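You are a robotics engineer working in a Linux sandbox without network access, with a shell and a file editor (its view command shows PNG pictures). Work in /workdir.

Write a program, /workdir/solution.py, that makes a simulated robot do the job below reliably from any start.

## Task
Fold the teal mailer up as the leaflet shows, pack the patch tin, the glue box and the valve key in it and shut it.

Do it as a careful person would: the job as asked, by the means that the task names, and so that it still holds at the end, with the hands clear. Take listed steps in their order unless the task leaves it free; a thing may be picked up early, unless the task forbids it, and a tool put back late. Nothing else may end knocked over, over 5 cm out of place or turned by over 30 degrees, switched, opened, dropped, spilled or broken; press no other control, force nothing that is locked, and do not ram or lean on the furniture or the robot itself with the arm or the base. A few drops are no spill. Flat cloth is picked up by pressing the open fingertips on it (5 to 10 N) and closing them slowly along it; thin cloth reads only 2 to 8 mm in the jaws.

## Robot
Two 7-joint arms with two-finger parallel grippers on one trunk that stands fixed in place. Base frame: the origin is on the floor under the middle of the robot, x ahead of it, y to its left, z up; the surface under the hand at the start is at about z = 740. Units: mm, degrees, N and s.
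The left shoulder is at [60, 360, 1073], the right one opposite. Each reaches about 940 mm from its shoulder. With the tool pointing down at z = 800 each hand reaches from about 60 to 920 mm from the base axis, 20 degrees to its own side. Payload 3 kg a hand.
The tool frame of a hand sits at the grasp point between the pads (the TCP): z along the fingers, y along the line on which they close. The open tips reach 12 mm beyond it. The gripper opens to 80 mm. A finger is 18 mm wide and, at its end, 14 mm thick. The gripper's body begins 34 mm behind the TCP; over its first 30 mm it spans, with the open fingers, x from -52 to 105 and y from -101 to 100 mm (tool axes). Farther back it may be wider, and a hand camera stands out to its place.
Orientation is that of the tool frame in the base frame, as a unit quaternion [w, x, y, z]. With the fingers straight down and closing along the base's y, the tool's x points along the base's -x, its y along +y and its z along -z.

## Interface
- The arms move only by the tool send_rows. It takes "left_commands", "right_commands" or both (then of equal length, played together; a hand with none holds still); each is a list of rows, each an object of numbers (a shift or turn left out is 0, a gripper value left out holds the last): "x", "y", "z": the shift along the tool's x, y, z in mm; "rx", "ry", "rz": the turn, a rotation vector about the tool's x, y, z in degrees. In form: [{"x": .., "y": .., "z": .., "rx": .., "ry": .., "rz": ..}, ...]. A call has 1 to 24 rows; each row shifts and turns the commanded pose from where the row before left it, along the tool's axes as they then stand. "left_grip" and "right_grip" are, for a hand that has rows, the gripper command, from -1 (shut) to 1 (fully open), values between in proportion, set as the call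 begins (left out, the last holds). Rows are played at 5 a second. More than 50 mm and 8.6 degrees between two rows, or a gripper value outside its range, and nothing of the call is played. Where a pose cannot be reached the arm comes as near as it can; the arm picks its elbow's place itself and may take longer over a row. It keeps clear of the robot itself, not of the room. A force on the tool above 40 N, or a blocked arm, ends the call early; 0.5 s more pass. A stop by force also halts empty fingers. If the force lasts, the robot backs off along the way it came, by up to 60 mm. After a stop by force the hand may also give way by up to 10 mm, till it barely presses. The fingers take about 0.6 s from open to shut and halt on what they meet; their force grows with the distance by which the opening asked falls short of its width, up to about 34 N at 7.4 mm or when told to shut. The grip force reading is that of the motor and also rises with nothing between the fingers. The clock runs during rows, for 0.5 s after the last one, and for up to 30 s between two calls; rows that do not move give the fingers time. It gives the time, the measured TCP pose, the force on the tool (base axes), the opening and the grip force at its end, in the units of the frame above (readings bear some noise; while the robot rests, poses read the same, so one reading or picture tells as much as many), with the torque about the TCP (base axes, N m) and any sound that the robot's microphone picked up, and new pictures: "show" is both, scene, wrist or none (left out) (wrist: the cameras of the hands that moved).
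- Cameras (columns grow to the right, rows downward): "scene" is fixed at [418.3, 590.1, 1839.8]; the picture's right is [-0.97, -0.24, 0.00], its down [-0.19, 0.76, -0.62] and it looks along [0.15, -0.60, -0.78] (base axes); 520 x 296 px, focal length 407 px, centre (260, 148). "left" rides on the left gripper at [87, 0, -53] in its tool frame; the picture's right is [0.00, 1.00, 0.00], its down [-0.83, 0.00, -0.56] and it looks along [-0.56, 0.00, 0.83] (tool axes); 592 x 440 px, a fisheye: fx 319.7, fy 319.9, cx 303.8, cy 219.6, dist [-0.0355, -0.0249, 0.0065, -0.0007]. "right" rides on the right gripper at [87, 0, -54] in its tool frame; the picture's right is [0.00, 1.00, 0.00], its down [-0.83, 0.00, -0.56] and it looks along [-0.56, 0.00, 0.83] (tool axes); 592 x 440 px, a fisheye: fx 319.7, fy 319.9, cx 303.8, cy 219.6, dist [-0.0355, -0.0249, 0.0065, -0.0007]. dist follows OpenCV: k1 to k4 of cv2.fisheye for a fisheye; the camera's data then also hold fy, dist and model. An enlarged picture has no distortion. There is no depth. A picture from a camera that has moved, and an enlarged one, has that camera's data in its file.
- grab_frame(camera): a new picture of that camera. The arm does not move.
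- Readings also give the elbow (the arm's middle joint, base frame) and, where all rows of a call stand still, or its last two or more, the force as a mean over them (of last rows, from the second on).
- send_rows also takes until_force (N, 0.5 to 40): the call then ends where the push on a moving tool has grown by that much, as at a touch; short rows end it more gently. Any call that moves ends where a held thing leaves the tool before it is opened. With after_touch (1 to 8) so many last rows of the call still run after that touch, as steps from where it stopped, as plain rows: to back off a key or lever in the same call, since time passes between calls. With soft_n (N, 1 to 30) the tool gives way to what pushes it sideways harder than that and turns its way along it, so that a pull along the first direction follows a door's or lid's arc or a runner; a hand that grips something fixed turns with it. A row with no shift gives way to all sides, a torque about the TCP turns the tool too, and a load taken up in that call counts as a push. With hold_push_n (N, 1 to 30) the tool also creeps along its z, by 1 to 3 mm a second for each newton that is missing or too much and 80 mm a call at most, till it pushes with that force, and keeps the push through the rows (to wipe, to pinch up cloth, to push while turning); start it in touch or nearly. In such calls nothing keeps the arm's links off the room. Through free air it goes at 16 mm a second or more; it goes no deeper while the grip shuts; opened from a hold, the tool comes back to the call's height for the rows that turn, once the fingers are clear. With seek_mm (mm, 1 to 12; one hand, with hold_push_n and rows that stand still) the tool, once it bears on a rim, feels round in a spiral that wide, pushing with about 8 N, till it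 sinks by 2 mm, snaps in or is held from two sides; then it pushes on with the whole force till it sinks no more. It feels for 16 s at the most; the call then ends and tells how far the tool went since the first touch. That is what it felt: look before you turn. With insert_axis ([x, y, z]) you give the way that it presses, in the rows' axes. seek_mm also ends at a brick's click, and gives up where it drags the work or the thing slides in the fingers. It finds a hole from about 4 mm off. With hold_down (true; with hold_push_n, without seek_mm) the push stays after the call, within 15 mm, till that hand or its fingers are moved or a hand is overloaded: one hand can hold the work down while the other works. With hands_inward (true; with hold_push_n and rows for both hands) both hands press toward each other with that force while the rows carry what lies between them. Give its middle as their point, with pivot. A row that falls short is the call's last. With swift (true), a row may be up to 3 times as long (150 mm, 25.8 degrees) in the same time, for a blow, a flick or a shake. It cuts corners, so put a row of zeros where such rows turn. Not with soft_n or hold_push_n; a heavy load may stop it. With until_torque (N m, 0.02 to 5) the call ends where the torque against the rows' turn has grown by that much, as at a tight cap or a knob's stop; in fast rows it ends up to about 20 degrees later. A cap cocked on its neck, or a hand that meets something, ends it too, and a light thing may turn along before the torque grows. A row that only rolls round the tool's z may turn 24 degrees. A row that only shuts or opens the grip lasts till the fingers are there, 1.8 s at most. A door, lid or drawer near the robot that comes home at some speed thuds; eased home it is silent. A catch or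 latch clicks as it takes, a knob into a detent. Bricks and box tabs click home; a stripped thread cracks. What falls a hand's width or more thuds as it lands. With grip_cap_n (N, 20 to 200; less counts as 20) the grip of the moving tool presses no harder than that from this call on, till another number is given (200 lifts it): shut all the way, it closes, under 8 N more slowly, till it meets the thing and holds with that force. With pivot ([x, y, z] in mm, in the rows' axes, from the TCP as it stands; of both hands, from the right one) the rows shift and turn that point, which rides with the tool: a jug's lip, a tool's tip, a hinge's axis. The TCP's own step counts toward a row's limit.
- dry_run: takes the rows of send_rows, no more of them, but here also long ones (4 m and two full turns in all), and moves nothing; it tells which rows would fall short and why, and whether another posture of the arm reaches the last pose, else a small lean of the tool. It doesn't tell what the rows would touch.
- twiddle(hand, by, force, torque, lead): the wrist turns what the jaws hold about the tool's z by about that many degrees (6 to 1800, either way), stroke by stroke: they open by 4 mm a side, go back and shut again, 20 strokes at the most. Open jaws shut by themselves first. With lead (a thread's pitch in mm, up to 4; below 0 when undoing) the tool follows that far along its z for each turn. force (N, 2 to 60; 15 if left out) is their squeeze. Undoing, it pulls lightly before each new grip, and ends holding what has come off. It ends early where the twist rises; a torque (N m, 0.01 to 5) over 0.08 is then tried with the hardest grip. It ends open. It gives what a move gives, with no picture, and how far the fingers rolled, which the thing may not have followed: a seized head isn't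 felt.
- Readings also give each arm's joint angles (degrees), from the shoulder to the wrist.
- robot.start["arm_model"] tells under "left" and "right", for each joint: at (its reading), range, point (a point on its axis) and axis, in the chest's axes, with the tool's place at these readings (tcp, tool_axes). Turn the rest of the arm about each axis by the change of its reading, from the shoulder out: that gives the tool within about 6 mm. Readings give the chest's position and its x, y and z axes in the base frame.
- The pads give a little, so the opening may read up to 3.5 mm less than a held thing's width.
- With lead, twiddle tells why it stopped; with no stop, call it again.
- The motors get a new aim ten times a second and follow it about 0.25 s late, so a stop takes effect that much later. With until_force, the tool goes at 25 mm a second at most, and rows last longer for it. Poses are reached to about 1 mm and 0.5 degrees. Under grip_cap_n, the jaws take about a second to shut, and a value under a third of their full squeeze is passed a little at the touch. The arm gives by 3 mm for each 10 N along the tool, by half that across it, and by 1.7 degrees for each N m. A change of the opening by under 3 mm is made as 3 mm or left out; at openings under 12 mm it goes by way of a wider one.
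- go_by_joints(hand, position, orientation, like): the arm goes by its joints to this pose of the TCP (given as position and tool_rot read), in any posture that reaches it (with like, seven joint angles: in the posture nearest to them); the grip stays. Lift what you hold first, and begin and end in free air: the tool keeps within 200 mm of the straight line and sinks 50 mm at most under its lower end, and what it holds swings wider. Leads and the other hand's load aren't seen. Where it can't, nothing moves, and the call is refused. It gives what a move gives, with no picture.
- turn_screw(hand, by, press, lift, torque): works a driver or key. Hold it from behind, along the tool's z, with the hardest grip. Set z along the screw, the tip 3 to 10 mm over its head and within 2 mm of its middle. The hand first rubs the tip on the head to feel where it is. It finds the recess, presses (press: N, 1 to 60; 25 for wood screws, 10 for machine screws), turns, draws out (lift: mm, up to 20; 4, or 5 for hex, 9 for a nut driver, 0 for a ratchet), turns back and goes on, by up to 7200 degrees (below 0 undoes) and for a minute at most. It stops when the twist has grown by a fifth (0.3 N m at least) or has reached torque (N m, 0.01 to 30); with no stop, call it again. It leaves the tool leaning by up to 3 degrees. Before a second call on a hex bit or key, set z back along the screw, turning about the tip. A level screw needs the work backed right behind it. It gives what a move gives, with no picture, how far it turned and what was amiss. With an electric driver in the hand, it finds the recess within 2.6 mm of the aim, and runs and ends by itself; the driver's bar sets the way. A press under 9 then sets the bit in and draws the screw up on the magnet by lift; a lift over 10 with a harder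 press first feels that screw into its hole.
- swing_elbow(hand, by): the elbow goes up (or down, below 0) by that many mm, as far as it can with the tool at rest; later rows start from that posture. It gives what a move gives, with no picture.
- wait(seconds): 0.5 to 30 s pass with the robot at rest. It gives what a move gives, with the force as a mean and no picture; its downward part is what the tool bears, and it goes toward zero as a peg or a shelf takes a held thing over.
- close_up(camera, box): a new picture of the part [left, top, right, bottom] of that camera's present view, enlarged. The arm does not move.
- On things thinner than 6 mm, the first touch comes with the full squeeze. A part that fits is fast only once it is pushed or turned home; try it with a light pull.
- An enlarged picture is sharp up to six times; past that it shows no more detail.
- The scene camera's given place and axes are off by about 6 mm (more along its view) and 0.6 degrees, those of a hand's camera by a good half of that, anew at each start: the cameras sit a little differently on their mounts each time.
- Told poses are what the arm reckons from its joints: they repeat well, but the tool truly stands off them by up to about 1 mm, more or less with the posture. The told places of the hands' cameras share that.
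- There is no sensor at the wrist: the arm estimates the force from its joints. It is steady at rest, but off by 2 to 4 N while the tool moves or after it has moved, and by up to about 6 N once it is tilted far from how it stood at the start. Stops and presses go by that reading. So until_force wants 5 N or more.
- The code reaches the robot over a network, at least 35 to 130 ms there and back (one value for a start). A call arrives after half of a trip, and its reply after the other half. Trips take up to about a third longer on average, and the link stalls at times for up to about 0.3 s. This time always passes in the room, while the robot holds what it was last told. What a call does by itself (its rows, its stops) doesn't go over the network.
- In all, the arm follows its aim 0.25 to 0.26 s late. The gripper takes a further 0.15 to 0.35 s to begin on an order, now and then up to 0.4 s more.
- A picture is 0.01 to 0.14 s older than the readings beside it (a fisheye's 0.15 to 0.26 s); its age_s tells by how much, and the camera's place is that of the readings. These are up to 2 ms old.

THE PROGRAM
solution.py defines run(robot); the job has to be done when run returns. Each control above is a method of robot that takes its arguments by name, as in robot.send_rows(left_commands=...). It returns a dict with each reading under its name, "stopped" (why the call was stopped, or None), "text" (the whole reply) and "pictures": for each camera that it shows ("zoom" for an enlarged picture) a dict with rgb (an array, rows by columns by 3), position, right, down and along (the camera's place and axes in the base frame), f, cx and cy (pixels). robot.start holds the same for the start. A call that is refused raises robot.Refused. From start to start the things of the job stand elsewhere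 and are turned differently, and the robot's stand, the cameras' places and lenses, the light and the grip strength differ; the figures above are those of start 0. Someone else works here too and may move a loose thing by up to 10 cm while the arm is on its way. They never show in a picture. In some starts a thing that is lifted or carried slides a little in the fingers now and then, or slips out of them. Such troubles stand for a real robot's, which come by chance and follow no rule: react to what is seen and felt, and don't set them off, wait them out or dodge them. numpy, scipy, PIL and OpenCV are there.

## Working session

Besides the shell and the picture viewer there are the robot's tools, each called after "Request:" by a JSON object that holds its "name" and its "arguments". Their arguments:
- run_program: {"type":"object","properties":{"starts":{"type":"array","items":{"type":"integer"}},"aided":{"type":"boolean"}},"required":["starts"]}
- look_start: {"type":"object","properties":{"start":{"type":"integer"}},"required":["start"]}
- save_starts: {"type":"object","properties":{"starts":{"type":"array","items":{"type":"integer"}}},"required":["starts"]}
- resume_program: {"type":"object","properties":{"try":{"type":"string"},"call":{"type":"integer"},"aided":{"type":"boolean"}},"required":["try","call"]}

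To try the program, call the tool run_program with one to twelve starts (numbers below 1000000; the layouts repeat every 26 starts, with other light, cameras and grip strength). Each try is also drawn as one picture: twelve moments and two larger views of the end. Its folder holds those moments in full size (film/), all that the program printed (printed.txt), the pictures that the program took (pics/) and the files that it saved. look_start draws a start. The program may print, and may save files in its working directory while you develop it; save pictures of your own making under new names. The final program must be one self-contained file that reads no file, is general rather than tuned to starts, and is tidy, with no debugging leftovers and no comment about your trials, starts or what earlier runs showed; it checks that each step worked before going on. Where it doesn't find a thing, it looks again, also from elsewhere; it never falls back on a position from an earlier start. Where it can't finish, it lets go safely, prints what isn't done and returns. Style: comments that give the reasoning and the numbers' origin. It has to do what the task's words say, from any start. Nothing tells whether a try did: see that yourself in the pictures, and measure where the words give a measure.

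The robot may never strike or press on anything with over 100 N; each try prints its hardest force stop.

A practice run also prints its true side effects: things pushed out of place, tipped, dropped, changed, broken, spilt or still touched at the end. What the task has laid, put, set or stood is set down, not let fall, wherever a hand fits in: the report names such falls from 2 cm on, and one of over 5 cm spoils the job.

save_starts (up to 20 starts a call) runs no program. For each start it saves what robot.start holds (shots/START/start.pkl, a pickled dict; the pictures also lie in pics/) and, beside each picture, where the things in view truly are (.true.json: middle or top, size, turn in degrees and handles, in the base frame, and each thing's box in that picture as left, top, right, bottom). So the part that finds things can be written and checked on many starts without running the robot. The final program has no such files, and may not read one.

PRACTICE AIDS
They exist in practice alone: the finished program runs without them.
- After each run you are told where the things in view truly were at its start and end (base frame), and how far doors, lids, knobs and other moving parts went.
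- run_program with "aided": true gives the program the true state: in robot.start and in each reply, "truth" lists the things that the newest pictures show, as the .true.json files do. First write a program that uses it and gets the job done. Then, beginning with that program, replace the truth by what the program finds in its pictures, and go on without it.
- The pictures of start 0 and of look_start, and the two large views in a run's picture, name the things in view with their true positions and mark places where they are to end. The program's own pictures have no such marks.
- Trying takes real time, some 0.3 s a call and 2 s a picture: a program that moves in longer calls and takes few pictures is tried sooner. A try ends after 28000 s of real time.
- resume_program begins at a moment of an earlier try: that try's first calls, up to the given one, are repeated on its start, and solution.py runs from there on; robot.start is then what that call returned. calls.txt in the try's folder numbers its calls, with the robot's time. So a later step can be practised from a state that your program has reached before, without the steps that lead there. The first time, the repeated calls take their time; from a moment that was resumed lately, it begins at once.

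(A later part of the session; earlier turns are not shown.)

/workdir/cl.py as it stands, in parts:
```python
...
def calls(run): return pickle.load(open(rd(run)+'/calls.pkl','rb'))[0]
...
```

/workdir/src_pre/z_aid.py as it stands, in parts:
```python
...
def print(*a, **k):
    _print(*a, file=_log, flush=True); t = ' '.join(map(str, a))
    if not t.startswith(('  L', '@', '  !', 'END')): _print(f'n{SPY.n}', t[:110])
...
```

Request:
{"name": "run_program", "arguments": {"starts": [26,28,30,32,35,37,39,42,45,49], "aided": false}}

```text
start 26: the program ran to its end; ended at 1130 s after 574 calls; force stops 2, the hardest at 40 N; side effects: none; picture: runs/075_start26/film.png
truly, at the start (base frame, mm): teal mailer middle [546.0, -165.0, 742.0], turned -112.0 degrees; patch tin middle [590.0, 109.0, 748.0], turned -172.0 degrees; teal mailer inside top [549.0, -167.0, 743.0], turned -112.0 degrees; glue box middle [459.0, -467.0, 748.0], turned 111.0 degrees; valve key middle [573.0, -454.0, 748.0], turned 155.0 degrees; teal mailer right inner wall middle [478.0, -334.0, 742.0], turned to -0.0 degrees (shut 90.0, open 0.0); teal mailer left inner wall middle [613.0, 3.0, 742.0], turned to -0.0 degrees (shut 90.0, open 0.0); teal mailer left wall top middle [602.0, -26.0, 742.0], turned to -0.0 degrees (shut 90.0, open 0.0); teal mailer right wall top middle [490.0, -304.0, 742.0], turned to -0.0 degrees (shut 90.0, open 0.0); teal mailer left outer wall middle [590.0, -56.0, 742.0], turned to 0.0 degrees (shut 90.0, open 0.0); teal mailer left front ear middle [512.0, -36.0, 742.0], turned to 0.0 degrees (shut 90.0, open 0.0); teal mailer right front ear middle [432.0, -235.0, 742.0], turned to 0.0 degrees (shut 90.0, open 0.0); teal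 mailer right outer wall middle [502.0, -274.0, 742.0], turned to 0.0 degrees (shut 90.0, open 0.0); teal mailer left back ear middle [659.0, -95.0, 741.0], turned to 0.0 degrees (shut 90.0, open 0.0); teal mailer front wall middle [471.0, -135.0, 742.0], turned to -0.0 degrees (shut 90.0, open 0.0); teal mailer right back ear middle [579.0, -295.0, 741.0], turned to -0.0 degrees (shut 90.0, open 0.0)
truly, at the end (base frame, mm): teal mailer right wall top middle [569.0, -84.0, 800.0], turned to 87.6 degrees (shut 90.0, open 0.0); teal mailer left wall top middle [568.0, 86.0, 800.0], turned to 84.1 degrees (shut 90.0, open 0.0); teal mailer right outer wall middle [569.0, -88.0, 771.0], turned to 89.5 degrees (shut 90.0, open 0.0); teal mailer left outer wall middle [568.0, 89.0, 771.0], turned to 89.5 degrees (shut 90.0, open 0.0); teal mailer right inner wall middle [569.0, -80.0, 772.0], turned to 91.7 degrees (shut 90.0, open 0.0); teal mailer left inner wall middle [568.0, 82.0, 772.0], turned to 95.2 degrees (shut 90.0, open 0.0); teal mailer left lid wing middle [569.0, 75.0, 776.0], turned to 98.0 degrees (shut 90.0, open 0.0); teal mailer lid middle [569.0, 1.0, 797.0], turned to 91.3 degrees (shut 90.0, open 0.0); teal mailer front wall middle [517.0, 1.0, 770.0], turned to 89.1 degrees (shut 90.0, open 0.0); teal mailer tuck flap middle [520.0, 1.0, 769.0], turned to 88.2 degrees (shut 90.0, open 0.0); teal mailer back wall middle [619.0, 1.0, 771.0], turned to 91.3 degrees (shut 90.0, open 0.0); leaflet middle [976.0, -208.0, 873.0], turned -98.0 degrees
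truly, parts that move: teal mailer right inner wall turns from 90 (shut) to 0 (open) degrees: -0 at the start, -0 to 110.5 on the way, 91.7 at the end; teal mailer left inner wall turns from 90 (shut) to 0 (open) degrees: -0 at the start, -0 to 110 on the way, 95.2 at the end; teal mailer left wall top turns from 90 (shut) to 0 (open) degrees: -0 at the start, -0.1 to 96.4 on the way, 84.1 at the end; teal mailer right wall top turns from 90 (shut) to 0 (open) degrees: -0 at the start, -0 to 99.5 on the way, 87.6 at the end; teal mailer left outer wall turns from 90 (shut) to 0 (open) degrees: 0 at the start, 0 to 90.4 on the way, 89.5 at the end; teal mailer left front ear turns from 90 (shut) to 0 (open) degrees: 0 at the start, -51.4 to 172 on the way, 89.4 at the end; teal mailer right front ear turns from 90 (shut) to 0 (open) degrees: 0 at the start, -50.5 to 172 on the way, 89.4 at the end; teal mailer right outer wall turns from 90 (shut) to 0 (open) degrees: 0 at the start, 0 to 90.4 on the way, 89.5 at the end
While trying to pack the glue box: stopped in row 17 (right hand): the held thing left the tool; the commanded pose is now the measured one
The mailer is folded, packed and shut.

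start 28: the program ran to its end; ended at 1072 s after 532 calls; force stops 1, the hardest at 40 N; side effects: none; picture: runs/075_start28/film.png
truly, at the start (base frame, mm): teal mailer middle [571.0, -33.0, 742.0], turned -63.0 degrees; patch tin middle [576.0, 194.0, 748.0], turned 173.0 degrees; teal mailer inside top [574.0, -31.0, 743.0], turned -63.0 degrees; glue box middle [507.0, -455.0, 748.0], turned -88.0 degrees; valve key middle [614.0, -309.0, 748.0], turned 112.0 degrees; teal mailer right front ear middle [550.0, -164.0, 742.0], turned to 0.0 degrees (shut 90.0, open 0.0); teal mailer left front ear middle [451.0, 26.0, 742.0], turned to 0.0 degrees (shut 90.0, open 0.0); teal mailer left wall top middle [501.0, 100.0, 742.0], turned to -0.0 degrees (shut 90.0, open 0.0); teal mailer left outer wall middle [516.0, 72.0, 742.0], turned to 0.0 degrees (shut 90.0, open 0.0); teal mailer left inner wall middle [487.0, 128.0, 742.0], turned to -0.0 degrees (shut 90.0, open 0.0); teal mailer right inner wall middle [654.0, -193.0, 742.0], turned to -0.0 degrees (shut 90.0, open 0.0); teal mailer right wall top middle [640.0, -166.0, 742.0], turned to -0.0 degrees (shut 90.0, open 0.0); teal mailer front wall middle [499.0, -70.0, 742.0], turned to -0.0 degrees (shut 90.0, open 0.0); teal mailer right outer wall middle [625.0, -137.0, 742.0], turned to 0.0 degrees (shut 90.0, open 0.0); teal mailer left back ear middle [591.0, 99.0, 741.0], turned to 0.0 degrees (shut 90.0, open 0.0); teal mailer back wall middle [642.0, 5.0, 741.0], turned to -0.0 degrees (shut 90.0, open 0.0)
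truly, at the end (base frame, mm): teal mailer right wall top middle [570.0, -84.0, 800.0], turned to 80.6 degrees (shut 90.0, open 0.0); teal mailer left wall top middle [552.0, 86.0, 800.0], turned to 78.0 degrees (shut 90.0, open 0.0); teal mailer right outer wall middle [570.0, -87.0, 771.0], turned to 89.6 degrees (shut 90.0, open 0.0); teal mailer left outer wall middle [551.0, 89.0, 771.0], turned to 89.6 degrees (shut 90.0, open 0.0); teal mailer right inner wall middle [570.0, -80.0, 772.0], turned to 98.6 degrees (shut 90.0, open 0.0); teal mailer left inner wall middle [552.0, 82.0, 773.0], turned to 101.1 degrees (shut 90.0, open 0.0); teal mailer left lid wing middle [554.0, 75.0, 776.0], turned to 98.1 degrees (shut 90.0, open 0.0); teal mailer lid middle [561.0, 1.0, 797.0], turned to 91.3 degrees (shut 90.0, open 0.0); teal mailer front wall middle [509.0, -5.0, 770.0], turned to 89.1 degrees (shut 90.0, open 0.0); teal mailer back wall middle [611.0, 6.0, 771.0], turned to 91.3 degrees (shut 90.0, open 0.0)
truly, parts that move: teal mailer right front ear turns from 90 (shut) to 0 (open) degrees: 0 at the start, -50 to 172 on the way, 89.4 at the end; teal mailer left front ear turns from 90 (shut) to 0 (open) degrees: 0 at the start, -51.2 to 172 on the way, 89.5 at the end; teal mailer left wall top turns from 90 (shut) to 0 (open) degrees: -0 at the start, -0.1 to 95.2 on the way, 78 at the end; teal mailer left outer wall turns from 90 (shut) to 0 (open) degrees: 0 at the start, 0 to 90.4 on the way, 89.6 at the end; teal mailer left inner wall turns from 90 (shut) to 0 (open) degrees: -0 at the start, -0 to 110.4 on the way, 101.1 at the end; teal mailer right inner wall turns from 90 (shut) to 0 (open) degrees: -0 at the start, -0 to 110.1 on the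 way, 98.6 at the end; teal mailer right wall top turns from 90 (shut) to 0 (open) degrees: -0 at the start, -0 to 99.3 on the way, 80.6 at the end; teal mailer front wall turns from 90 (shut) to 0 (open) degrees: -0 at the start, -0 to 152.7 on the way, 89.1 at the end
The mailer is folded, packed and shut.

start 30: the program ran to its end; ended at 1059 s after 548 calls; force stops 0; side effects: none; picture: runs/075_start30/film.png
truly, at the start (base frame, mm): teal mailer middle [616.0, 50.0, 742.0], turned -63.0 degrees; patch tin middle [607.0, 324.0, 748.0], turned -101.0 degrees; teal mailer inside top [620.0, 52.0, 743.0], turned -63.0 degrees; glue box middle [755.0, -229.0, 748.0], turned 21.0 degrees; valve key middle [645.0, -298.0, 748.0], turned -39.0 degrees; teal mailer left front ear middle [497.0, 111.0, 742.0], turned to 0.0 degrees (shut 90.0, open 0.0); teal mailer left wall top middle [549.0, 184.0, 742.0], turned to -0.0 degrees (shut 90.0, open 0.0); teal mailer left inner wall middle [535.0, 212.0, 742.0], turned to -0.0 degrees (shut 90.0, open 0.0); teal mailer left outer wall middle [564.0, 155.0, 742.0], turned to 0.0 degrees (shut 90.0, open 0.0); teal mailer left back ear middle [639.0, 181.0, 741.0], turned to 0.0 degrees (shut 90.0, open 0.0); teal mailer front wall middle [544.0, 14.0, 742.0], turned to -0.0 degrees (shut 90.0, open 0.0); teal mailer right front ear middle [593.0, -82.0, 742.0], turned to 0.0 degrees (shut 90.0, open 0.0); teal mailer right inner wall middle [697.0, -112.0, 742.0], turned to -0.0 degrees (shut 90.0, open 0.0); teal mailer right wall top middle [683.0, -84.0, 742.0], turned to -0.0 degrees (shut 90.0, open 0.0); teal mailer back wall middle [688.0, 86.0, 741.0], turned to -0.0 degrees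 (shut 90.0, open 0.0); teal mailer right outer wall middle [669.0, -55.0, 742.0], turned to 0.0 degrees (shut 90.0, open 0.0)
truly, at the end (base frame, mm): teal mailer right wall top middle [572.0, -87.0, 800.0], turned to 82.0 degrees (shut 90.0, open 0.0); teal mailer left wall top middle [568.0, 83.0, 800.0], turned to 80.7 degrees (shut 90.0, open 0.0); teal mailer right outer wall middle [572.0, -90.0, 771.0], turned to 89.6 degrees (shut 90.0, open 0.0); teal mailer left outer wall middle [568.0, 87.0, 771.0], turned to 89.6 degrees (shut 90.0, open 0.0); teal mailer right inner wall middle [572.0, -83.0, 772.0], turned to 97.2 degrees (shut 90.0, open 0.0); teal mailer left inner wall middle [568.0, 79.0, 772.0], turned to 98.5 degrees (shut 90.0, open 0.0); teal mailer left lid wing middle [569.0, 71.0, 776.0], turned to 100.3 degrees (shut 90.0, open 0.0); teal mailer lid middle [570.0, -2.0, 797.0], turned to 91.3 degrees (shut 90.0, open 0.0); teal mailer front wall middle [518.0, -3.0, 770.0], turned to 89.1 degrees (shut 90.0, open 0.0); teal mailer tuck flap middle [521.0, -3.0, 769.0], turned to 88.2 degrees (shut 90.0, open 0.0); teal mailer back wall middle [621.0, -1.0, 771.0], turned to 91.3 degrees (shut 90.0, open 0.0)
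truly, parts that move: teal mailer left front ear turns from 90 (shut) to 0 (open) degrees: 0 at the start, -38 to 172 on the way, 89.4 at the end; teal mailer left wall top turns from 90 (shut) to 0 (open) degrees: -0 at the start, -0.1 to 96.7 on the way, 80.7 at the end; teal mailer left inner wall turns from 90 (shut) to 0 (open) degrees: -0 at the start, -0 to 110.7 on the way, 98.5 at the end; teal mailer left outer wall turns from 90 (shut) to 0 (open) degrees: 0 at the start, 0 to 90.4 on the way, 89.6 at the end; teal mailer left back ear turns from 90 (shut) to 0 (open) degrees: 0 at the start, -5.2 to 90 on the way, 89.5 at the end; teal mailer front wall turns from 90 (shut) to 0 (open) degrees: -0 at the start, -0 to 149.2 on the way, 89.1 at the end; teal mailer right front ear turns from 90 (shut) to 0 (open) degrees: 0 at the start, -38 to 172 on the way, 89.4 at the end; teal mailer right inner wall turns from 90 (shut) to 0 (open) degrees: -0 at the start, -0 to 110.7 on the way, 97.2 at the end
The mailer is folded, packed and shut.

start 32: the program ran to its end; ended at 1043 s after 536 calls; force stops 0; side effects: none; picture: runs/075_start32/film.png
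truly, at the start (base frame, mm): teal mailer middle [551.0, -71.0, 742.0], turned -103.0 degrees; patch tin middle [510.0, 188.0, 748.0], turned -118.0 degrees; teal mailer inside top [555.0, -72.0, 743.0], turned -103.0 degrees; glue box middle [543.0, -387.0, 748.0], turned 134.0 degrees; valve key middle [622.0, -283.0, 748.0], turned -71.0 degrees; teal mailer left wall top middle [583.0, 75.0, 742.0], turned to -0.0 degrees (shut 90.0, open 0.0); teal mailer left inner wall middle [590.0, 106.0, 742.0], turned to -0.0 degrees (shut 90.0, open 0.0); teal mailer left outer wall middle [576.0, 44.0, 742.0], turned to 0.0 degrees (shut 90.0, open 0.0); teal mailer left front ear middle [497.0, 51.0, 742.0], turned to 0.0 degrees (shut 90.0, open 0.0); teal mailer right inner wall middle [511.0, -248.0, 742.0], turned to -0.0 degrees (shut 90.0, open 0.0); teal mailer left back ear middle [651.0, 16.0, 742.0], turned to -0.0 degrees (shut 90.0, open 0.0); teal mailer right wall top middle [518.0, -217.0, 742.0], turned to -0.0 degrees (shut 90.0, open 0.0); teal mailer front wall middle [472.0, -54.0, 741.0], turned to -0.0 degrees (shut 90.0, open 0.0); teal mailer right front ear middle [450.0, -159.0, 741.0], turned to 0.0 degrees (shut 90.0, open 0.0); teal mailer right outer wall middle [525.0, -186.0, 742.0], turned to 0.0 degrees (shut 90.0, open 0.0); teal mailer back wall middle [629.0, -89.0, 741.0], turned to -0.0 degrees (shut 90.0, open 0.0)
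truly, at the end (base frame, mm): teal mailer right wall top middle [567.0, -89.0, 800.0], turned to 80.9 degrees (shut 90.0, open 0.0); teal mailer left wall top middle [569.0, 82.0, 800.0], turned to 80.4 degrees (shut 90.0, open 0.0); teal mailer right outer wall middle [567.0, -92.0, 771.0], turned to 89.6 degrees (shut 90.0, open 0.0); teal mailer left outer wall middle [569.0, 85.0, 771.0], turned to 89.6 degrees (shut 90.0, open 0.0); teal mailer right inner wall middle [567.0, -85.0, 772.0], turned to 98.3 degrees (shut 90.0, open 0.0); teal mailer left inner wall middle [569.0, 78.0, 772.0], turned to 98.8 degrees (shut 90.0, open 0.0); teal mailer left lid wing middle [570.0, 69.0, 777.0], turned to 101.9 degrees (shut 90.0, open 0.0); teal mailer lid middle [568.0, -3.0, 797.0], turned to 91.3 degrees (shut 90.0, open 0.0); teal mailer front wall middle [516.0, -3.0, 770.0], turned to 89.1 degrees (shut 90.0, open 0.0); teal mailer tuck flap middle [519.0, -3.0, 769.0], turned to 88.2 degrees (shut 90.0, open 0.0); teal mailer back wall middle [619.0, -4.0, 771.0], turned to 91.3 degrees (shut 90.0, open 0.0)
truly, parts that move: teal mailer left wall top turns from 90 (shut) to 0 (open) degrees: -0 at the start, -0.1 to 96.3 on the way, 80.4 at the end; teal mailer left inner wall turns from 90 (shut) to 0 (open) degrees: -0 at the start, -0 to 110 on the way, 98.8 at the end; teal mailer left outer wall turns from 90 (shut) to 0 (open) degrees: 0 at the start, 0 to 90.4 on the way, 89.6 at the end; teal mailer left front ear turns from 90 (shut) to 0 (open) degrees: 0 at the start, -31.1 to 172 on the way, 89.4 at the end; teal mailer right inner wall turns from 90 (shut) to 0 (open) degrees: -0 at the start, -0 to 110 on the way, 98.3 at the end; teal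 mailer left back ear turns from 90 (shut) to 0 (open) degrees: -0 at the start, -5.4 to 90 on the way, 89.5 at the end; teal mailer right wall top turns from 90 (shut) to 0 (open) degrees: -0 at the start, -0 to 99.4 on the way, 80.9 at the end; teal mailer front wall turns from 90 (shut) to 0 (open) degrees: -0 at the start, -0 to 147.7 on the way, 89.1 at the end
The mailer is folded, packed and shut.

start 35: the program ran to its end; ended at 1100 s after 547 calls; force stops 3, the hardest at 40 N; side effects: none; picture: runs/075_start35/film.png
truly, at the start (base frame, mm): teal mailer middle [602.0, -142.0, 742.0], turned -73.0 degrees; patch tin middle [692.0, 129.0, 748.0], turned 52.0 degrees; teal mailer inside top [606.0, -141.0, 743.0], turned -73.0 degrees; glue box middle [514.0, -473.0, 748.0], turned -140.0 degrees; valve key middle [480.0, -351.0, 748.0], turned 165.0 degrees; teal mailer left back ear middle [645.0, -16.0, 741.0], turned to 0.0 degrees (shut 90.0, open 0.0); teal mailer left wall top middle [557.0, 1.0, 742.0], turned to -0.0 degrees (shut 90.0, open 0.0); teal mailer left lid wing middle [725.0, -1.0, 741.0], turned to 0.0 degrees (shut 90.0, open 0.0); teal mailer left inner wall middle [547.0, 31.0, 742.0], turned to -0.0 degrees (shut 90.0, open 0.0); teal mailer left outer wall middle [567.0, -30.0, 742.0], turned to 0.0 degrees (shut 90.0, open 0.0); teal mailer back wall middle [679.0, -118.0, 741.0], turned to -0.0 degrees (shut 90.0, open 0.0); teal mailer lid middle [754.0, -94.0, 741.0], turned to 0.0 degrees (shut 90.0, open 0.0); teal mailer right front ear middle [559.0, -268.0, 742.0], turned to 0.0 degrees (shut 90.0, open 0.0); teal mailer left front ear middle [494.0, -64.0, 742.0], turned to 0.0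 degrees (shut 90.0, open 0.0); teal mailer tuck flap middle [826.0, -72.0, 741.0], turned to 0.0 degrees (shut 90.0, open 0.0); teal mailer right wall top middle [647.0, -285.0, 742.0], turned to -0.0 degrees (shut 90.0, open 0.0)
truly, at the end (base frame, mm): teal mailer left wall top middle [559.0, 81.0, 800.0], turned to 77.9 degrees (shut 90.0, open 0.0); teal mailer right wall top middle [562.0, -90.0, 800.0], turned to 79.8 degrees (shut 90.0, open 0.0); teal mailer left outer wall middle [559.0, 84.0, 771.0], turned to 89.6 degrees (shut 90.0, open 0.0); teal mailer right outer wall middle [563.0, -93.0, 771.0], turned to 89.6 degrees (shut 90.0, open 0.0); teal mailer left inner wall middle [559.0, 77.0, 773.0], turned to 101.2 degrees (shut 90.0, open 0.0); teal mailer right inner wall middle [562.0, -86.0, 773.0], turned to 99.4 degrees (shut 90.0, open 0.0); teal mailer left lid wing middle [560.0, 69.0, 776.0], turned to 99.9 degrees (shut 90.0, open 0.0); teal mailer lid middle [561.0, -4.0, 797.0], turned to 91.3 degrees (shut 90.0, open 0.0); teal mailer front wall middle [509.0, -6.0, 770.0], turned to 89.1 degrees (shut 90.0, open 0.0); teal mailer tuck flap middle [512.0, -6.0, 769.0], turned to 88.2 degrees (shut 90.0, open 0.0); teal mailer back wall middle [611.0, -3.0, 771.0], turned to 91.3 degrees (shut 90.0, open 0.0); leaflet middle [933.0, -242.0, 873.0], turned -106.0 degrees
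truly, parts that move: teal mailer left back ear turns from 90 (shut) to 0 (open) degrees: 0 at the start, -4.3 to 90 on the way, 89.5 at the end; teal mailer left wall top turns from 90 (shut) to 0 (open) degrees: -0 at the start, -0.1 to 96.9 on the way, 77.9 at the end; teal mailer left lid wing turns from 90 (shut) to 0 (open) degrees: 0 at the start, 0 to 167.8 on the way, 99.9 at the end; teal mailer left inner wall turns from 90 (shut) to 0 (open) degrees: -0 at the start, -0 to 110.4 on the way, 101.2 at the end; teal mailer left outer wall turns from 90 (shut) to 0 (open) degrees: 0 at the start, -0.2 to 90.4 on the way, 89.6 at the end; teal mailer back wall turns from 90 (shut) to 0 (open) degrees: -0 at the start, -0 to 91.3 on the way, 91.3 at the end; teal mailer lid turns from 90 (shut) to 0 (open) degrees: 0 at the start, -2.9 to 91.3 on the way, 91.3 at the end; teal mailer right front ear turns from 90 (shut) to 0 (open) degrees: 0 at the start, -51.7 to 172 on the way, 89.4 at the end
While trying to set the valve key aside: the fingers closed to 0.0 mm
The mailer is folded, packed and shut.

start 37: the program ran to its end; ended at 1179 s after 589 calls; force stops 3, the hardest at 40 N; side effects: none; picture: runs/075_start37/film.png
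truly, at the start (base frame, mm): teal mailer middle [548.0, -33.0, 742.0], turned -71.0 degrees; patch tin middle [726.0, 246.0, 748.0], turned 133.0 degrees; teal mailer inside top [552.0, -32.0, 743.0], turned -71.0 degrees; glue box middle [640.0, -403.0, 748.0], turned 13.0 degrees; valve key middle [583.0, -288.0, 748.0], turned -177.0 degrees; teal mailer right inner wall middle [608.0, -205.0, 742.0], turned to -0.0 degrees (shut 90.0, open 0.0); teal mailer right wall top middle [597.0, -175.0, 742.0], turned to -0.0 degrees (shut 90.0, open 0.0); teal mailer left inner wall middle [489.0, 138.0, 742.0], turned to -0.0 degrees (shut 90.0, open 0.0); teal mailer right front ear middle [509.0, -160.0, 742.0], turned to 0.0 degrees (shut 90.0, open 0.0); teal mailer left wall top middle [499.0, 108.0, 742.0], turned to -0.0 degrees (shut 90.0, open 0.0); teal mailer left outer wall middle [510.0, 78.0, 742.0], turned to 0.0 degrees (shut 90.0, open 0.0); teal mailer left back ear middle [588.0, 94.0, 741.0], turned to 0.0 degrees (shut 90.0, open 0.0); teal mailer right outer wall middle [587.0, -144.0, 742.0], turned to 0.0 degrees (shut 90.0, open 0.0); teal mailer left front ear middle [439.0, 43.0, 742.0], turned to 0.0 degrees (shut 90.0, open 0.0); teal mailer left lid wing middle [667.0, 112.0, 741.0], turned to 0.0 degrees (shut 90.0, open 0.0); teal mailer back wall middle [625.0, -7.0, 741.0], turned to -0.0 degrees (shut 90.0, open 0.0)
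truly, at the end (base frame, mm): teal mailer left wall top middle [581.0, 88.0, 800.0], turned to 81.2 degrees (shut 90.0, open 0.0); teal mailer right wall top middle [575.0, -82.0, 800.0], turned to 84.1 degrees (shut 90.0, open 0.0); teal mailer left outer wall middle [582.0, 92.0, 771.0], turned to 89.6 degrees (shut 90.0, open 0.0); teal mailer right outer wall middle [575.0, -85.0, 771.0], turned to 89.5 degrees (shut 90.0, open 0.0); teal mailer left inner wall middle [581.0, 85.0, 772.0], turned to 98.0 degrees (shut 90.0, open 0.0); teal mailer right inner wall middle [575.0, -78.0, 772.0], turned to 95.1 degrees (shut 90.0, open 0.0); teal mailer left lid wing middle [582.0, 76.0, 776.0], turned to 100.7 degrees (shut 90.0, open 0.0); teal mailer lid middle [578.0, 3.0, 797.0], turned to 91.3 degrees (shut 90.0, open 0.0); teal mailer front wall middle [526.0, 5.0, 770.0], turned to 89.1 degrees (shut 90.0, open 0.0); teal mailer tuck flap middle [529.0, 5.0, 769.0], turned to 88.2 degrees (shut 90.0, open 0.0); teal mailer back wall middle [629.0, 1.0, 771.0], turned to 91.3 degrees (shut 90.0, open 0.0)
truly, parts that move: teal mailer right inner wall turns from 90 (shut) to 0 (open) degrees: -0 at the start, -0 to 110.1 on the way, 95.1 at the end; teal mailer right wall top turns from 90 (shut) to 0 (open) degrees: -0 at the start, -0 to 98.9 on the way, 84.1 at the end; teal mailer left inner wall turns from 90 (shut) to 0 (open) degrees: -0 at the start, -0 to 110.7 on the way, 98 at the end; teal mailer right front ear turns from 90 (shut) to 0 (open) degrees: 0 at the start, -36.6 to 172 on the way, 89.4 at the end; teal mailer left wall top turns from 90 (shut) to 0 (open) degrees: -0 at the start, -0.1 to 96 on the way, 81.2 at the end; teal mailer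 left outer wall turns from 90 (shut) to 0 (open) degrees: 0 at the start, 0 to 90.4 on the way, 89.6 at the end; teal mailer left back ear turns from 90 (shut) to 0 (open) degrees: 0 at the start, -6.2 to 90 on the way, 89.5 at the end; teal mailer right outer wall turns from 90 (shut) to 0 (open) degrees: 0 at the start, 0 to 90.4 on the way, 89.5 at the end
The mailer is folded, packed and shut.

start 39: the program ran to its end; ended at 1083 s after 536 calls; force stops 0; side effects: none; picture: runs/075_start39/film.png
truly, at the start (base frame, mm): teal mailer middle [596.0, -60.0, 742.0], turned -107.0 degrees; patch tin middle [556.0, 159.0, 748.0], turned -114.0 degrees; teal mailer inside top [600.0, -61.0, 743.0], turned -107.0 degrees; glue box middle [510.0, -338.0, 748.0], turned -79.0 degrees; valve key middle [608.0, -337.0, 748.0], turned -116.0 degrees; teal mailer left front ear middle [552.0, 66.0, 742.0], turned to 0.0 degrees (shut 90.0, open 0.0); teal mailer left wall top middle [641.0, 83.0, 742.0], turned to -0.0 degrees (shut 90.0, open 0.0); teal mailer left inner wall middle [650.0, 113.0, 742.0], turned to -0.0 degrees (shut 90.0, open 0.0); teal mailer left outer wall middle [631.0, 53.0, 742.0], turned to 0.0 degrees (shut 90.0, open 0.0); teal mailer front wall middle [519.0, -36.0, 742.0], turned to -0.0 degrees (shut 90.0, open 0.0); teal mailer right inner wall middle [542.0, -233.0, 742.0], turned to -0.0 degrees (shut 90.0, open 0.0); teal mailer left back ear middle [703.0, 19.0, 741.0], turned to 0.0 degrees (shut 90.0, open 0.0); teal mailer right wall top middle [552.0, -203.0, 742.0], turned to -0.0 degrees (shut 90.0, open 0.0); teal mailer back wall middle [673.0, -84.0, 741.0], turned to -0.0 degrees (shut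 90.0, open 0.0); teal mailer right outer wall middle [561.0, -172.0, 742.0], turned to 0.0 degrees (shut 90.0, open 0.0); teal mailer right front ear middle [489.0, -139.0, 742.0], turned to 0.0 degrees (shut 90.0, open 0.0)
truly, at the end (base frame, mm): teal mailer left wall top middle [568.0, 83.0, 800.0], turned to 84.8 degrees (shut 90.0, open 0.0); teal mailer right wall top middle [563.0, -88.0, 800.0], turned to 80.2 degrees (shut 90.0, open 0.0); teal mailer left outer wall middle [568.0, 86.0, 771.0], turned to 89.5 degrees (shut 90.0, open 0.0); teal mailer right outer wall middle [563.0, -91.0, 771.0], turned to 89.6 degrees (shut 90.0, open 0.0); teal mailer left inner wall middle [568.0, 79.0, 772.0], turned to 94.5 degrees (shut 90.0, open 0.0); teal mailer right inner wall middle [563.0, -84.0, 772.0], turned to 99.0 degrees (shut 90.0, open 0.0); teal mailer left lid wing middle [569.0, 71.0, 776.0], turned to 100.7 degrees (shut 90.0, open 0.0); teal mailer lid middle [566.0, -2.0, 797.0], turned to 91.3 degrees (shut 90.0, open 0.0); teal mailer front wall middle [514.0, -1.0, 770.0], turned to 89.1 degrees (shut 90.0, open 0.0); teal mailer tuck flap middle [517.0, -1.0, 769.0], turned to 88.2 degrees (shut 90.0, open 0.0); teal mailer back wall middle [616.0, -4.0, 771.0], turned to 91.3 degrees (shut 90.0, open 0.0)
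truly, parts that move: teal mailer left front ear turns from 90 (shut) to 0 (open) degrees: 0 at the start, -37.5 to 172 on the way, 89.4 at the end; teal mailer left wall top turns from 90 (shut) to 0 (open) degrees: -0 at the start, -0.1 to 96.7 on the way, 84.8 at the end; teal mailer left inner wall turns from 90 (shut) to 0 (open) degrees: -0 at the start, -0 to 95.1 on the way, 94.5 at the end; teal mailer left outer wall turns from 90 (shut) to 0 (open) degrees: 0 at the start, 0 to 90.4 on the way, 89.5 at the end; teal mailer front wall turns from 90 (shut) to 0 (open) degrees: -0 at the start, -0 to 149.1 on the way, 89.1 at the end; teal mailer right inner wall turns from 90 (shut) to 0 (open) degrees: -0 at the start, -0 to 109.3 on the way, 99 at the end; teal mailer left back ear turns from 90 (shut) to 0 (open) degrees: 0 at the start, -5.3 to 90 on the way, 89.5 at the end; teal mailer right wall top turns from 90 (shut) to 0 (open) degrees: -0 at the start, -0 to 99.5 on the way, 80.2 at the end
The mailer is folded, packed and shut.

start 42: the program ran to its end; ended at 1024 s after 497 calls; force stops 0; side effects: none; picture: runs/075_start42/film.png
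truly, at the start (base frame, mm): teal mailer middle [617.0, -70.0, 742.0], turned -76.0 degrees; patch tin middle [595.0, 244.0, 748.0], turned 30.0 degrees; teal mailer inside top [621.0, -69.0, 743.0], turned -76.0 degrees; glue box middle [625.0, -492.0, 748.0], turned -25.0 degrees; valve key middle [728.0, -340.0, 748.0], turned 165.0 degrees; teal mailer left inner wall middle [574.0, 107.0, 742.0], turned to -0.0 degrees (shut 90.0, open 0.0); teal mailer left wall top middle [582.0, 76.0, 742.0], turned to -0.0 degrees (shut 90.0, open 0.0); teal mailer left front ear middle [515.0, 16.0, 742.0], turned to 0.0 degrees (shut 90.0, open 0.0); teal mailer left outer wall middle [589.0, 45.0, 742.0], turned to 0.0 degrees (shut 90.0, open 0.0); teal mailer left back ear middle [669.0, 53.0, 741.0], turned to 0.0 degrees (shut 90.0, open 0.0); teal mailer front wall middle [539.0, -88.0, 742.0], turned to -0.0 degrees (shut 90.0, open 0.0); teal mailer left lid wing middle [749.0, 63.0, 741.0], turned to 0.0 degrees (shut 90.0, open 0.0); teal mailer back wall middle [695.0, -51.0, 741.0], turned to -0.0 degrees (shut 90.0, open 0.0); teal mailer lid middle [772.0, -32.0, 741.0], turned to 0.0 degrees (shut 90.0, open 0.0)
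truly, at the end (base frame, mm): teal mailer right wall top middle [577.0, -90.0, 800.0], turned to 81.0 degrees (shut 90.0, open 0.0); teal mailer left wall top middle [567.0, 80.0, 800.0], turned to 80.0 degrees (shut 90.0, open 0.0); teal mailer right outer wall middle [577.0, -93.0, 771.0], turned to 89.6 degrees (shut 90.0, open 0.0); teal mailer left outer wall middle [567.0, 83.0, 771.0], turned to 89.6 degrees (shut 90.0, open 0.0); teal mailer right inner wall middle [576.0, -86.0, 772.0], turned to 98.2 degrees (shut 90.0, open 0.0); teal mailer left inner wall middle [567.0, 76.0, 773.0], turned to 99.2 degrees (shut 90.0, open 0.0); teal mailer left lid wing middle [568.0, 67.0, 777.0], turned to 103.2 degrees (shut 90.0, open 0.0); teal mailer lid middle [572.0, -5.0, 797.0], turned to 91.3 degrees (shut 90.0, open 0.0); teal mailer front wall middle [520.0, -8.0, 770.0], turned to 89.1 degrees (shut 90.0, open 0.0); teal mailer tuck flap middle [523.0, -8.0, 769.0], turned to 88.2 degrees (shut 90.0, open 0.0); teal mailer back wall middle [622.0, -2.0, 771.0], turned to 91.3 degrees (shut 90.0, open 0.0)
truly, parts that move: teal mailer left inner wall turns from 90 (shut) to 0 (open) degrees: -0 at the start, -0 to 110.1 on the way, 99.2 at the end; teal mailer left wall top turns from 90 (shut) to 0 (open) degrees: -0 at the start, -0.1 to 97.9 on the way, 80 at the end; teal mailer left front ear turns from 90 (shut) to 0 (open) degrees: 0 at the start, -28.5 to 172 on the way, 89.4 at the end; teal mailer left outer wall turns from 90 (shut) to 0 (open) degrees: 0 at the start, 0 to 90.4 on the way, 89.6 at the end; teal mailer left back ear turns from 90 (shut) to 0 (open) degrees: 0 at the start, -5.4 to 90 on the way, 89.5 at the end; teal mailer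 front wall turns from 90 (shut) to 0 (open) degrees: -0 at the start, -0 to 147.1 on the way, 89.1 at the end; teal mailer left lid wing turns from 90 (shut) to 0 (open) degrees: 0 at the start, 0 to 172 on the way, 103.2 at the end; teal mailer back wall turns from 90 (shut) to 0 (open) degrees: -0 at the start, -0 to 91.3 on the way, 91.3 at the end
The mailer is folded, packed and shut.

start 45: the program ran to its end; ended at 1152 s after 555 calls; force stops 1, the hardest at 40 N; side effects: none; picture: runs/075_start45/film.png
truly, at the start (base frame, mm): teal mailer middle [465.0, -114.0, 742.0], turned -124.0 degrees; patch tin middle [541.0, 251.0, 748.0], turned 120.0 degrees; teal mailer inside top [468.0, -117.0, 743.0], turned -124.0 degrees; glue box middle [412.0, -436.0, 748.0], turned -118.0 degrees; valve key middle [647.0, -468.0, 748.0], turned -46.0 degrees; teal mailer left front ear middle [458.0, 19.0, 742.0], turned to 0.0 degrees (shut 90.0, open 0.0); teal mailer left wall top middle [547.0, 10.0, 742.0], turned to -0.0 degrees (shut 90.0, open 0.0); teal mailer left outer wall middle [529.0, -17.0, 742.0], turned to 0.0 degrees (shut 90.0, open 0.0); teal mailer left inner wall middle [565.0, 37.0, 742.0], turned to -0.0 degrees (shut 90.0, open 0.0); teal mailer right lid wing middle [544.0, -284.0, 741.0], turned to 0.0 degrees (shut 90.0, open 0.0); teal mailer front wall middle [398.0, -70.0, 741.0], turned to -0.0 degrees (shut 90.0, open 0.0); teal mailer right back ear middle [471.0, -248.0, 741.0], turned to -0.0 degrees (shut 90.0, open 0.0); teal mailer left back ear middle [590.0, -69.0, 742.0], turned to -0.0 degrees (shut 90.0, open 0.0); teal mailer right inner wall middle [364.0, -266.0, 742.0], turned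 to -0.0 degrees (shut 90.0, open 0.0); teal mailer right wall top middle [382.0, -239.0, 742.0], turned to -0.0 degrees (shut 90.0, open 0.0); teal mailer right outer wall middle [400.0, -212.0, 742.0], turned to 0.0 degrees (shut 90.0, open 0.0)
truly, at the end (base frame, mm): teal mailer left wall top middle [566.0, 85.0, 800.0], turned to 84.4 degrees (shut 90.0, open 0.0); teal mailer right wall top middle [575.0, -85.0, 800.0], turned to 85.0 degrees (shut 90.0, open 0.0); teal mailer right outer wall middle [575.0, -89.0, 771.0], turned to 89.5 degrees (shut 90.0, open 0.0); teal mailer left outer wall middle [566.0, 88.0, 771.0], turned to 89.5 degrees (shut 90.0, open 0.0); teal mailer right inner wall middle [575.0, -82.0, 772.0], turned to 94.3 degrees (shut 90.0, open 0.0); teal mailer left inner wall middle [567.0, 81.0, 772.0], turned to 94.9 degrees (shut 90.0, open 0.0); teal mailer left lid wing middle [568.0, 73.0, 776.0], turned to 99.8 degrees (shut 90.0, open 0.0); teal mailer lid middle [571.0, 0.0, 797.0], turned to 91.3 degrees (shut 90.0, open 0.0); teal mailer front wall middle [519.0, -3.0, 770.0], turned to 89.1 degrees (shut 90.0, open 0.0); teal mailer tuck flap middle [522.0, -3.0, 769.0], turned to 88.2 degrees (shut 90.0, open 0.0); teal mailer back wall middle [622.0, 2.0, 771.0], turned to 91.3 degrees (shut 90.0, open 0.0); leaflet middle [928.0, -200.0, 873.0], turned -84.0 degrees
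truly, parts that move: teal mailer left front ear turns from 90 (shut) to 0 (open) degrees: 0 at the start, -51.6 to 172 on the way, 89.4 at the end; teal mailer left wall top turns from 90 (shut) to 0 (open) degrees: -0 at the start, -0.1 to 97 on the way, 84.4 at the end; teal mailer left outer wall turns from 90 (shut) to 0 (open) degrees: 0 at the start, 0 to 90.4 on the way, 89.5 at the end; teal mailer left inner wall turns from 90 (shut) to 0 (open) degrees: -0 at the start, -0 to 95.5 on the way, 94.9 at the end; teal mailer right lid wing turns from 90 (shut) to 0 (open) degrees: 0 at the start, -0.3 to 167 on the way, 99.8 at the end; teal mailer front wall turns from 90 (shut) to 0 (open) degrees: -0 at the start, -0 to 152.8 on the way, 89.1 at the end; teal mailer right back ear turns from 90 (shut) to 0 (open) degrees: -0 at the start, -1.2 to 90 on the way, 89.5 at the end; teal mailer left back ear turns from 90 (shut) to 0 (open) degrees: -0 at the start, -5.5 to 90 on the way, 89.5 at the end
While trying to fold the right wall: the flap lies too low for a finger to get under it
The mailer is folded, packed and shut.

start 49: the program ran to its end; ended at 1069 s after 514 calls; force stops 0; side effects: none; picture: runs/075_start49/film.png
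truly, at the start (base frame, mm): teal mailer middle [556.0, -111.0, 742.0], turned -69.0 degrees; patch tin middle [636.0, 196.0, 748.0], turned 149.0 degrees; teal mailer inside top [560.0, -110.0, 743.0], turned -69.0 degrees; glue box middle [801.0, -238.0, 748.0], turned 32.0 degrees; valve key middle [803.0, -345.0, 748.0], turned -15.0 degrees; teal mailer right front ear middle [520.0, -240.0, 742.0], turned to 0.0 degrees (shut 90.0, open 0.0); teal mailer right inner wall middle [621.0, -281.0, 742.0], turned to -0.0 degrees (shut 90.0, open 0.0); teal mailer right wall top middle [609.0, -251.0, 742.0], turned to -0.0 degrees (shut 90.0, open 0.0); teal mailer right outer wall middle [598.0, -221.0, 742.0], turned to 0.0 degrees (shut 90.0, open 0.0); teal mailer front wall middle [481.0, -140.0, 741.0], turned to -0.0 degrees (shut 90.0, open 0.0); teal mailer right back ear middle [668.0, -183.0, 742.0], turned to -0.0 degrees (shut 90.0, open 0.0); teal mailer left inner wall middle [491.0, 58.0, 742.0], turned to -0.0 degrees (shut 90.0, open 0.0); teal mailer left wall top middle [502.0, 29.0, 742.0], turned to -0.0 degrees (shut 90.0, open 0.0); teal mailer left back ear middle [591.0, 17.0, 741.0], turned to 0.0 degrees (shut 90.0, open 0.0); teal mailer back wall middle [631.0, -82.0, 741.0], turned to -0.0 degrees (shut 90.0, open 0.0); teal mailer left outer wall middle [514.0, -1.0, 742.0], turned to 0.0 degrees (shut 90.0, open 0.0)
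truly, at the end (base frame, mm): teal mailer right wall top middle [564.0, -89.0, 800.0], turned to 83.2 degrees (shut 90.0, open 0.0); teal mailer left wall top middle [566.0, 82.0, 800.0], turned to 83.7 degrees (shut 90.0, open 0.0); teal mailer right outer wall middle [564.0, -92.0, 771.0], turned to 89.6 degrees (shut 90.0, open 0.0); teal mailer left outer wall middle [566.0, 85.0, 771.0], turned to 89.5 degrees (shut 90.0, open 0.0); teal mailer right inner wall middle [564.0, -85.0, 772.0], turned to 96.0 degrees (shut 90.0, open 0.0); teal mailer left inner wall middle [566.0, 78.0, 772.0], turned to 95.5 degrees (shut 90.0, open 0.0); teal mailer left lid wing middle [566.0, 69.0, 777.0], turned to 101.6 degrees (shut 90.0, open 0.0); teal mailer lid middle [565.0, -3.0, 797.0], turned to 91.3 degrees (shut 90.0, open 0.0); teal mailer front wall middle [513.0, -3.0, 770.0], turned to 89.1 degrees (shut 90.0, open 0.0); teal mailer tuck flap middle [516.0, -3.0, 769.0], turned to 88.2 degrees (shut 90.0, open 0.0); teal mailer back wall middle [615.0, -4.0, 771.0], turned to 91.3 degrees (shut 90.0, open 0.0)
truly, parts that move: teal mailer right front ear turns from 90 (shut) to 0 (open) degrees: 0 at the start, -29.4 to 172 on the way, 89.4 at the end; teal mailer right inner wall turns from 90 (shut) to 0 (open) degrees: -0 at the start, -0 to 103.8 on the way, 96 at the end; teal mailer right wall top turns from 90 (shut) to 0 (open) degrees: -0 at the start, -0 to 99.3 on the way, 83.2 at the end; teal mailer right outer wall turns from 90 (shut) to 0 (open) degrees: 0 at the start, 0 to 90.4 on the way, 89.6 at the end; teal mailer front wall turns from 90 (shut) to 0 (open) degrees: -0 at the start, -0 to 147.3 on the way, 89.1 at the end; teal mailer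 right back ear turns from 90 (shut) to 0 (open) degrees: -0 at the start, -1.1 to 90 on the way, 89.5 at the end; teal mailer left inner wall turns from 90 (shut) to 0 (open) degrees: -0 at the start, -0 to 110.1 on the way, 95.5 at the end; teal mailer left wall top turns from 90 (shut) to 0 (open) degrees: -0 at the start, -0.1 to 95.2 on the way, 83.7 at the end
The mailer is folded, packed and shut.
```

```bash
cd /workdir && ls runs/075_start45 runs/075_start45/film | head -30; ls runs/075_start45/pics/*.png | wc -l; python - <<'E'
import glob,cv2,numpy as np
rows=[]
tiles=[]
for d in sorted(glob.glob('runs/075_start*')):
    P=sorted(glob.glob(d+'/pics/*_left.png')); R=sorted(glob.glob(d+'/pics/*_right.png'))
    a=cv2.imread(R[-2])[60:300,170:430]; b=cv2.imread(R[-1])[60:300,170:430]
    t=np.vstack([a,b]); cv2.putText(t,d[-2:],(4,20),0,.7,(255,255,255),2); tiles.append(t)
cv2.imwrite('pics/final10.png',np.vstack([np.hstack(tiles[:5]),np.hstack(tiles[5:])]))
E
grep -n "grab_frame" runs/075_start45/calls.txt | sed -n 36,60p | cut -c1-70 | tr '\n' ';'
```

```text
runs/075_start45:
calls.txt
film
film.png
pics
printed.txt
solution.py

runs/075_start45/film:
00_0s.png
01_37s.png
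02_85s.png
03_130s.png
04_184s.png
05_259s.png
06_402s.png
07_554s.png
08_683s.png
09_802s.png
10_989s.png
11_1152s.png
66
325:325 664.7 s grab_frame;326:326 664.8 s grab_frame;345:345 706.8 s grab_frame;353:353 720.1 s grab_frame;354:354 720.3 s grab_frame;373:373 763.0 s grab_frame;393:393 804.0 s grab_frame;394:394 804.1 s grab_frame;398:398 811.0 s grab_frame;405:405 825.0 s grab_frame;416:416 843.9 s grab_frame;417:417 844.0 s grab_frame;421:421 853.9 s grab_frame;428:428 867.1 s grab_frame;439:439 884.3 s grab_frame;440:440 884.4 s grab_frame;444:444 892.0 s grab_frame;451:451 904.7 s grab_frame;462:462 922.2 s grab_frame;463:463 922.3 s grab_frame;490:490 977.9 s grab_frame;491:491 978.0 s grab_frame;514:514 1046.0 s grab_frame;515:515 1046.1 s grab_frame;538:538 1115.7 s grab_frame;
```

View /workdir/pics/final10.png

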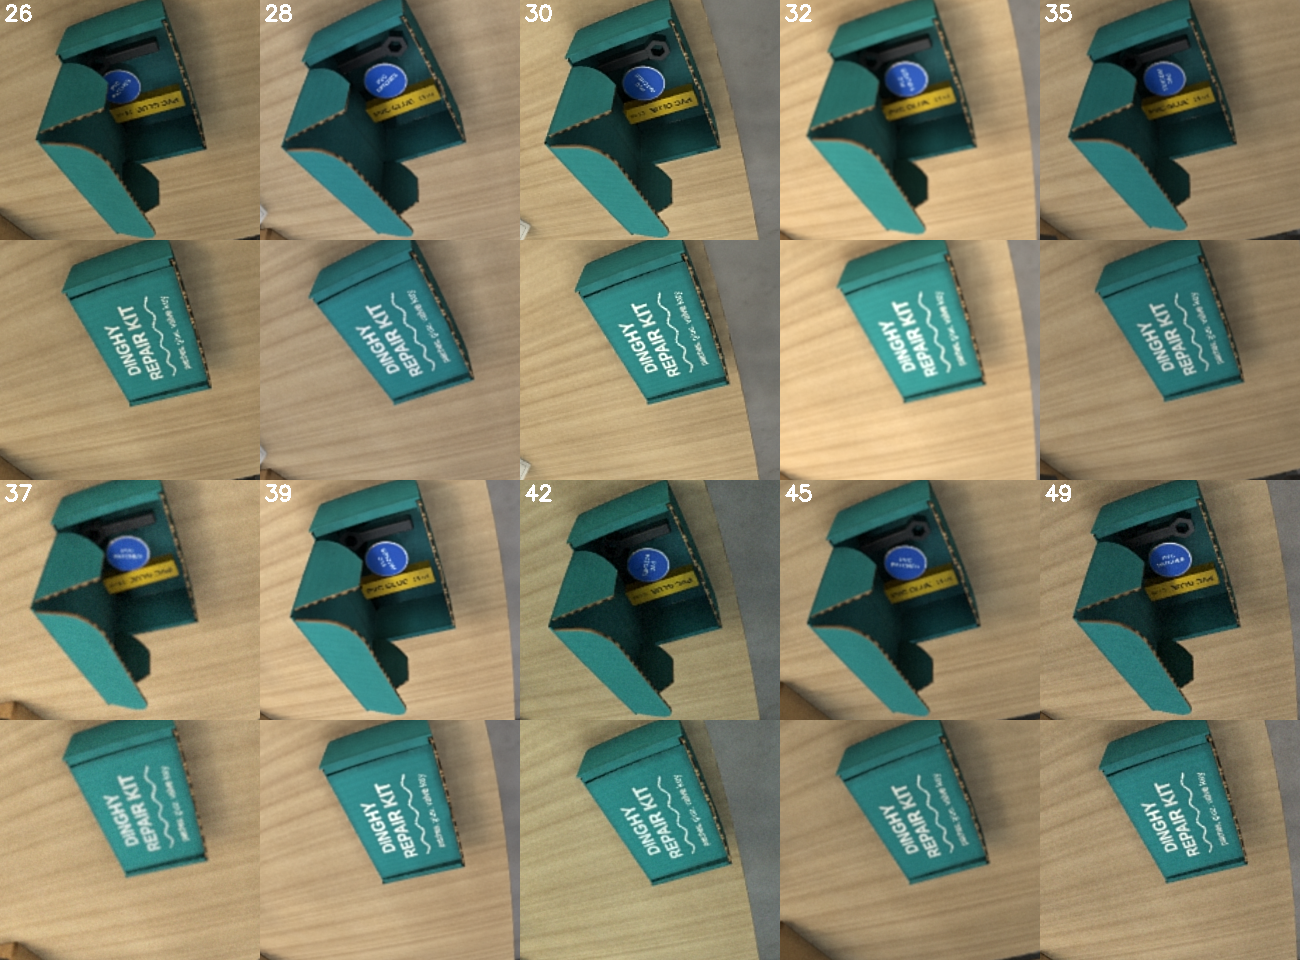

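```bash
cd /workdir && python - <<'E'
import glob,cv2,numpy as np,re
d='runs/075_start45'
P=sorted(glob.glob(d+'/pics/*.png'))
g=[l.split()[0] for l in open(d+'/calls.txt') if 'grab_frame' in l]
print(len(P),len(g)); P=[p for p in P if not p.split('/')[-1].startswith('000')]
m=dict(zip(g,P)); print([m[k] for k in('345','353','354','373')])
cv2.imwrite('pics/f45.png',np.hstack([cv2.imread(m[k])[20:340,130:470] for k in('345','354','373')]))
E
sed -n 327,346p runs/075_start45/calls.txt | cut -c1-150 | tr '\n' ';'; grep -h -B1 -A3 "@ fold_side_wall right" runs/073_start19/log.txt | cut -c1-150; grep -h -o "[lr]o[~=][0-9]*([-+0-9]*)\|[lr]o~[0-9]*" runs/073_*/log.txt runs/068_*/log.txt | tr '\n' ' '
```

```text
66 63
['runs/075_start45/pics/395_right.png', 'runs/075_start45/pics/404_left.png', 'runs/075_start45/pics/405_right.png', 'runs/075_start45/pics/425_right.png']
327 666.6 s send_rows;328 670.6 s go_by_joints;329 672.2 s send_rows;330 673.8 s send_rows;331 676.0 s send_rows;332 677.2 s send_rows;333 681.3 s go_by_joints;334 683.0 s send_rows;335 685.6 s send_rows;336 686.8 s send_rows;337 688.2 s send_rows;338 690.3 s send_rows;339 695.1 s send_rows;340 696.1 s send_rows;341 697.1 s send_rows;342 699.7 s send_rows;343 704.7 s go_by_joints;344 706.7 s send_rows;345 706.8 s grab_frame;346 708.6 s send_rows;  L18 n332 q0.81 (571,3,2) err [ 0.4 -0.4 -0.4] lo=90(+2) B~88
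@ fold_side_wall right n332 651s
  L19 n351 q0.63 (571,4,2) err [ 0.9  0.1 -0.5] B=89(-0) ro~30
@ roll_flap right n351 692s
  ! 359 roll_flap:1417 heard: click
lo~29 lo=90(-0) ro~29 ro=90(-1) lo~27 lo=90(+4) ro~30 ro~91 lo~29 lo=90(+1) ro~30 ro~90 lo~28 lo=90(+0) ro~30 ro~89 lo~28 lo=90(+2) ro~30 ro=90(+1) lo~26 lo=90(+2) ro~31 ro=90(+2) lo~28 lo=90(+3) ro~29 ro~90 lo~28 lo=90(+3) ro~30 ro~91 lo~29 lo=90(+1) ro~29 ro=90(+1) lo~28 lo=90(+1) ro~30 ro~90 lo~28 lo=90(+3) ro~30 ro~91 lo~26 lo=90(+4) ro~30 ro~91 lo~27 lo=90(+1) ro~29 ro=90(+1) lo~27 lo=90(+2) ro~30 ro~90 lo~27 lo=90(+2) ro~30 ro=90(+2) lo~28 lo=90(+0) ro~30 ro=90(+0) lo~28 lo=90(+1) ro~30 ro~89 lo~28 lo=90(+2) ro~30 ro=90(+0) lo~28 lo=90(+1) ro~30 ro~90 
```

View /workdir/pics/f45.png

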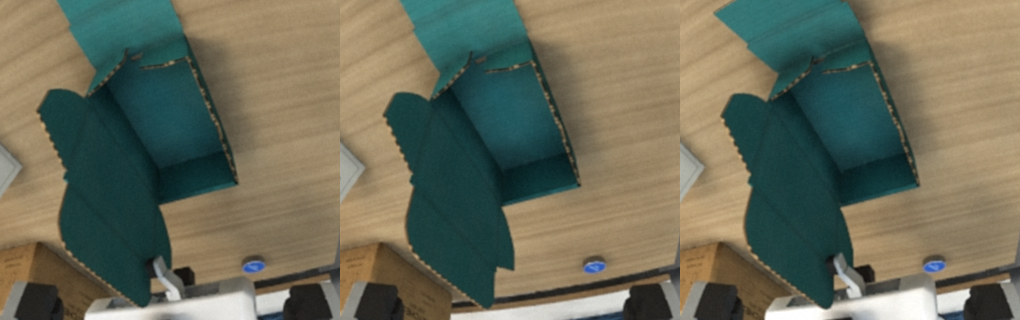

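```bash
cd /workdir && cat > solution.py <<'E'
def run(robot):
    s=robot.start
    print({k:s[k] for k in ('left_position','right_position','left_grip_width','left_ft_force','right_ft_force')})
    T={}
    for c in ('scene','right','left'):
        T.update({t['name']:t for t in robot.grab_frame(camera=c).get('truth',[])})
    for n,t in T.items():
        if 'right' in n or n in('teal mailer','teal mailer lid','teal mailer back wall'): print(n[12:],t.get('centre'),t.get('now'),t.get('tilt'))
E
```

```text
(no output)
```

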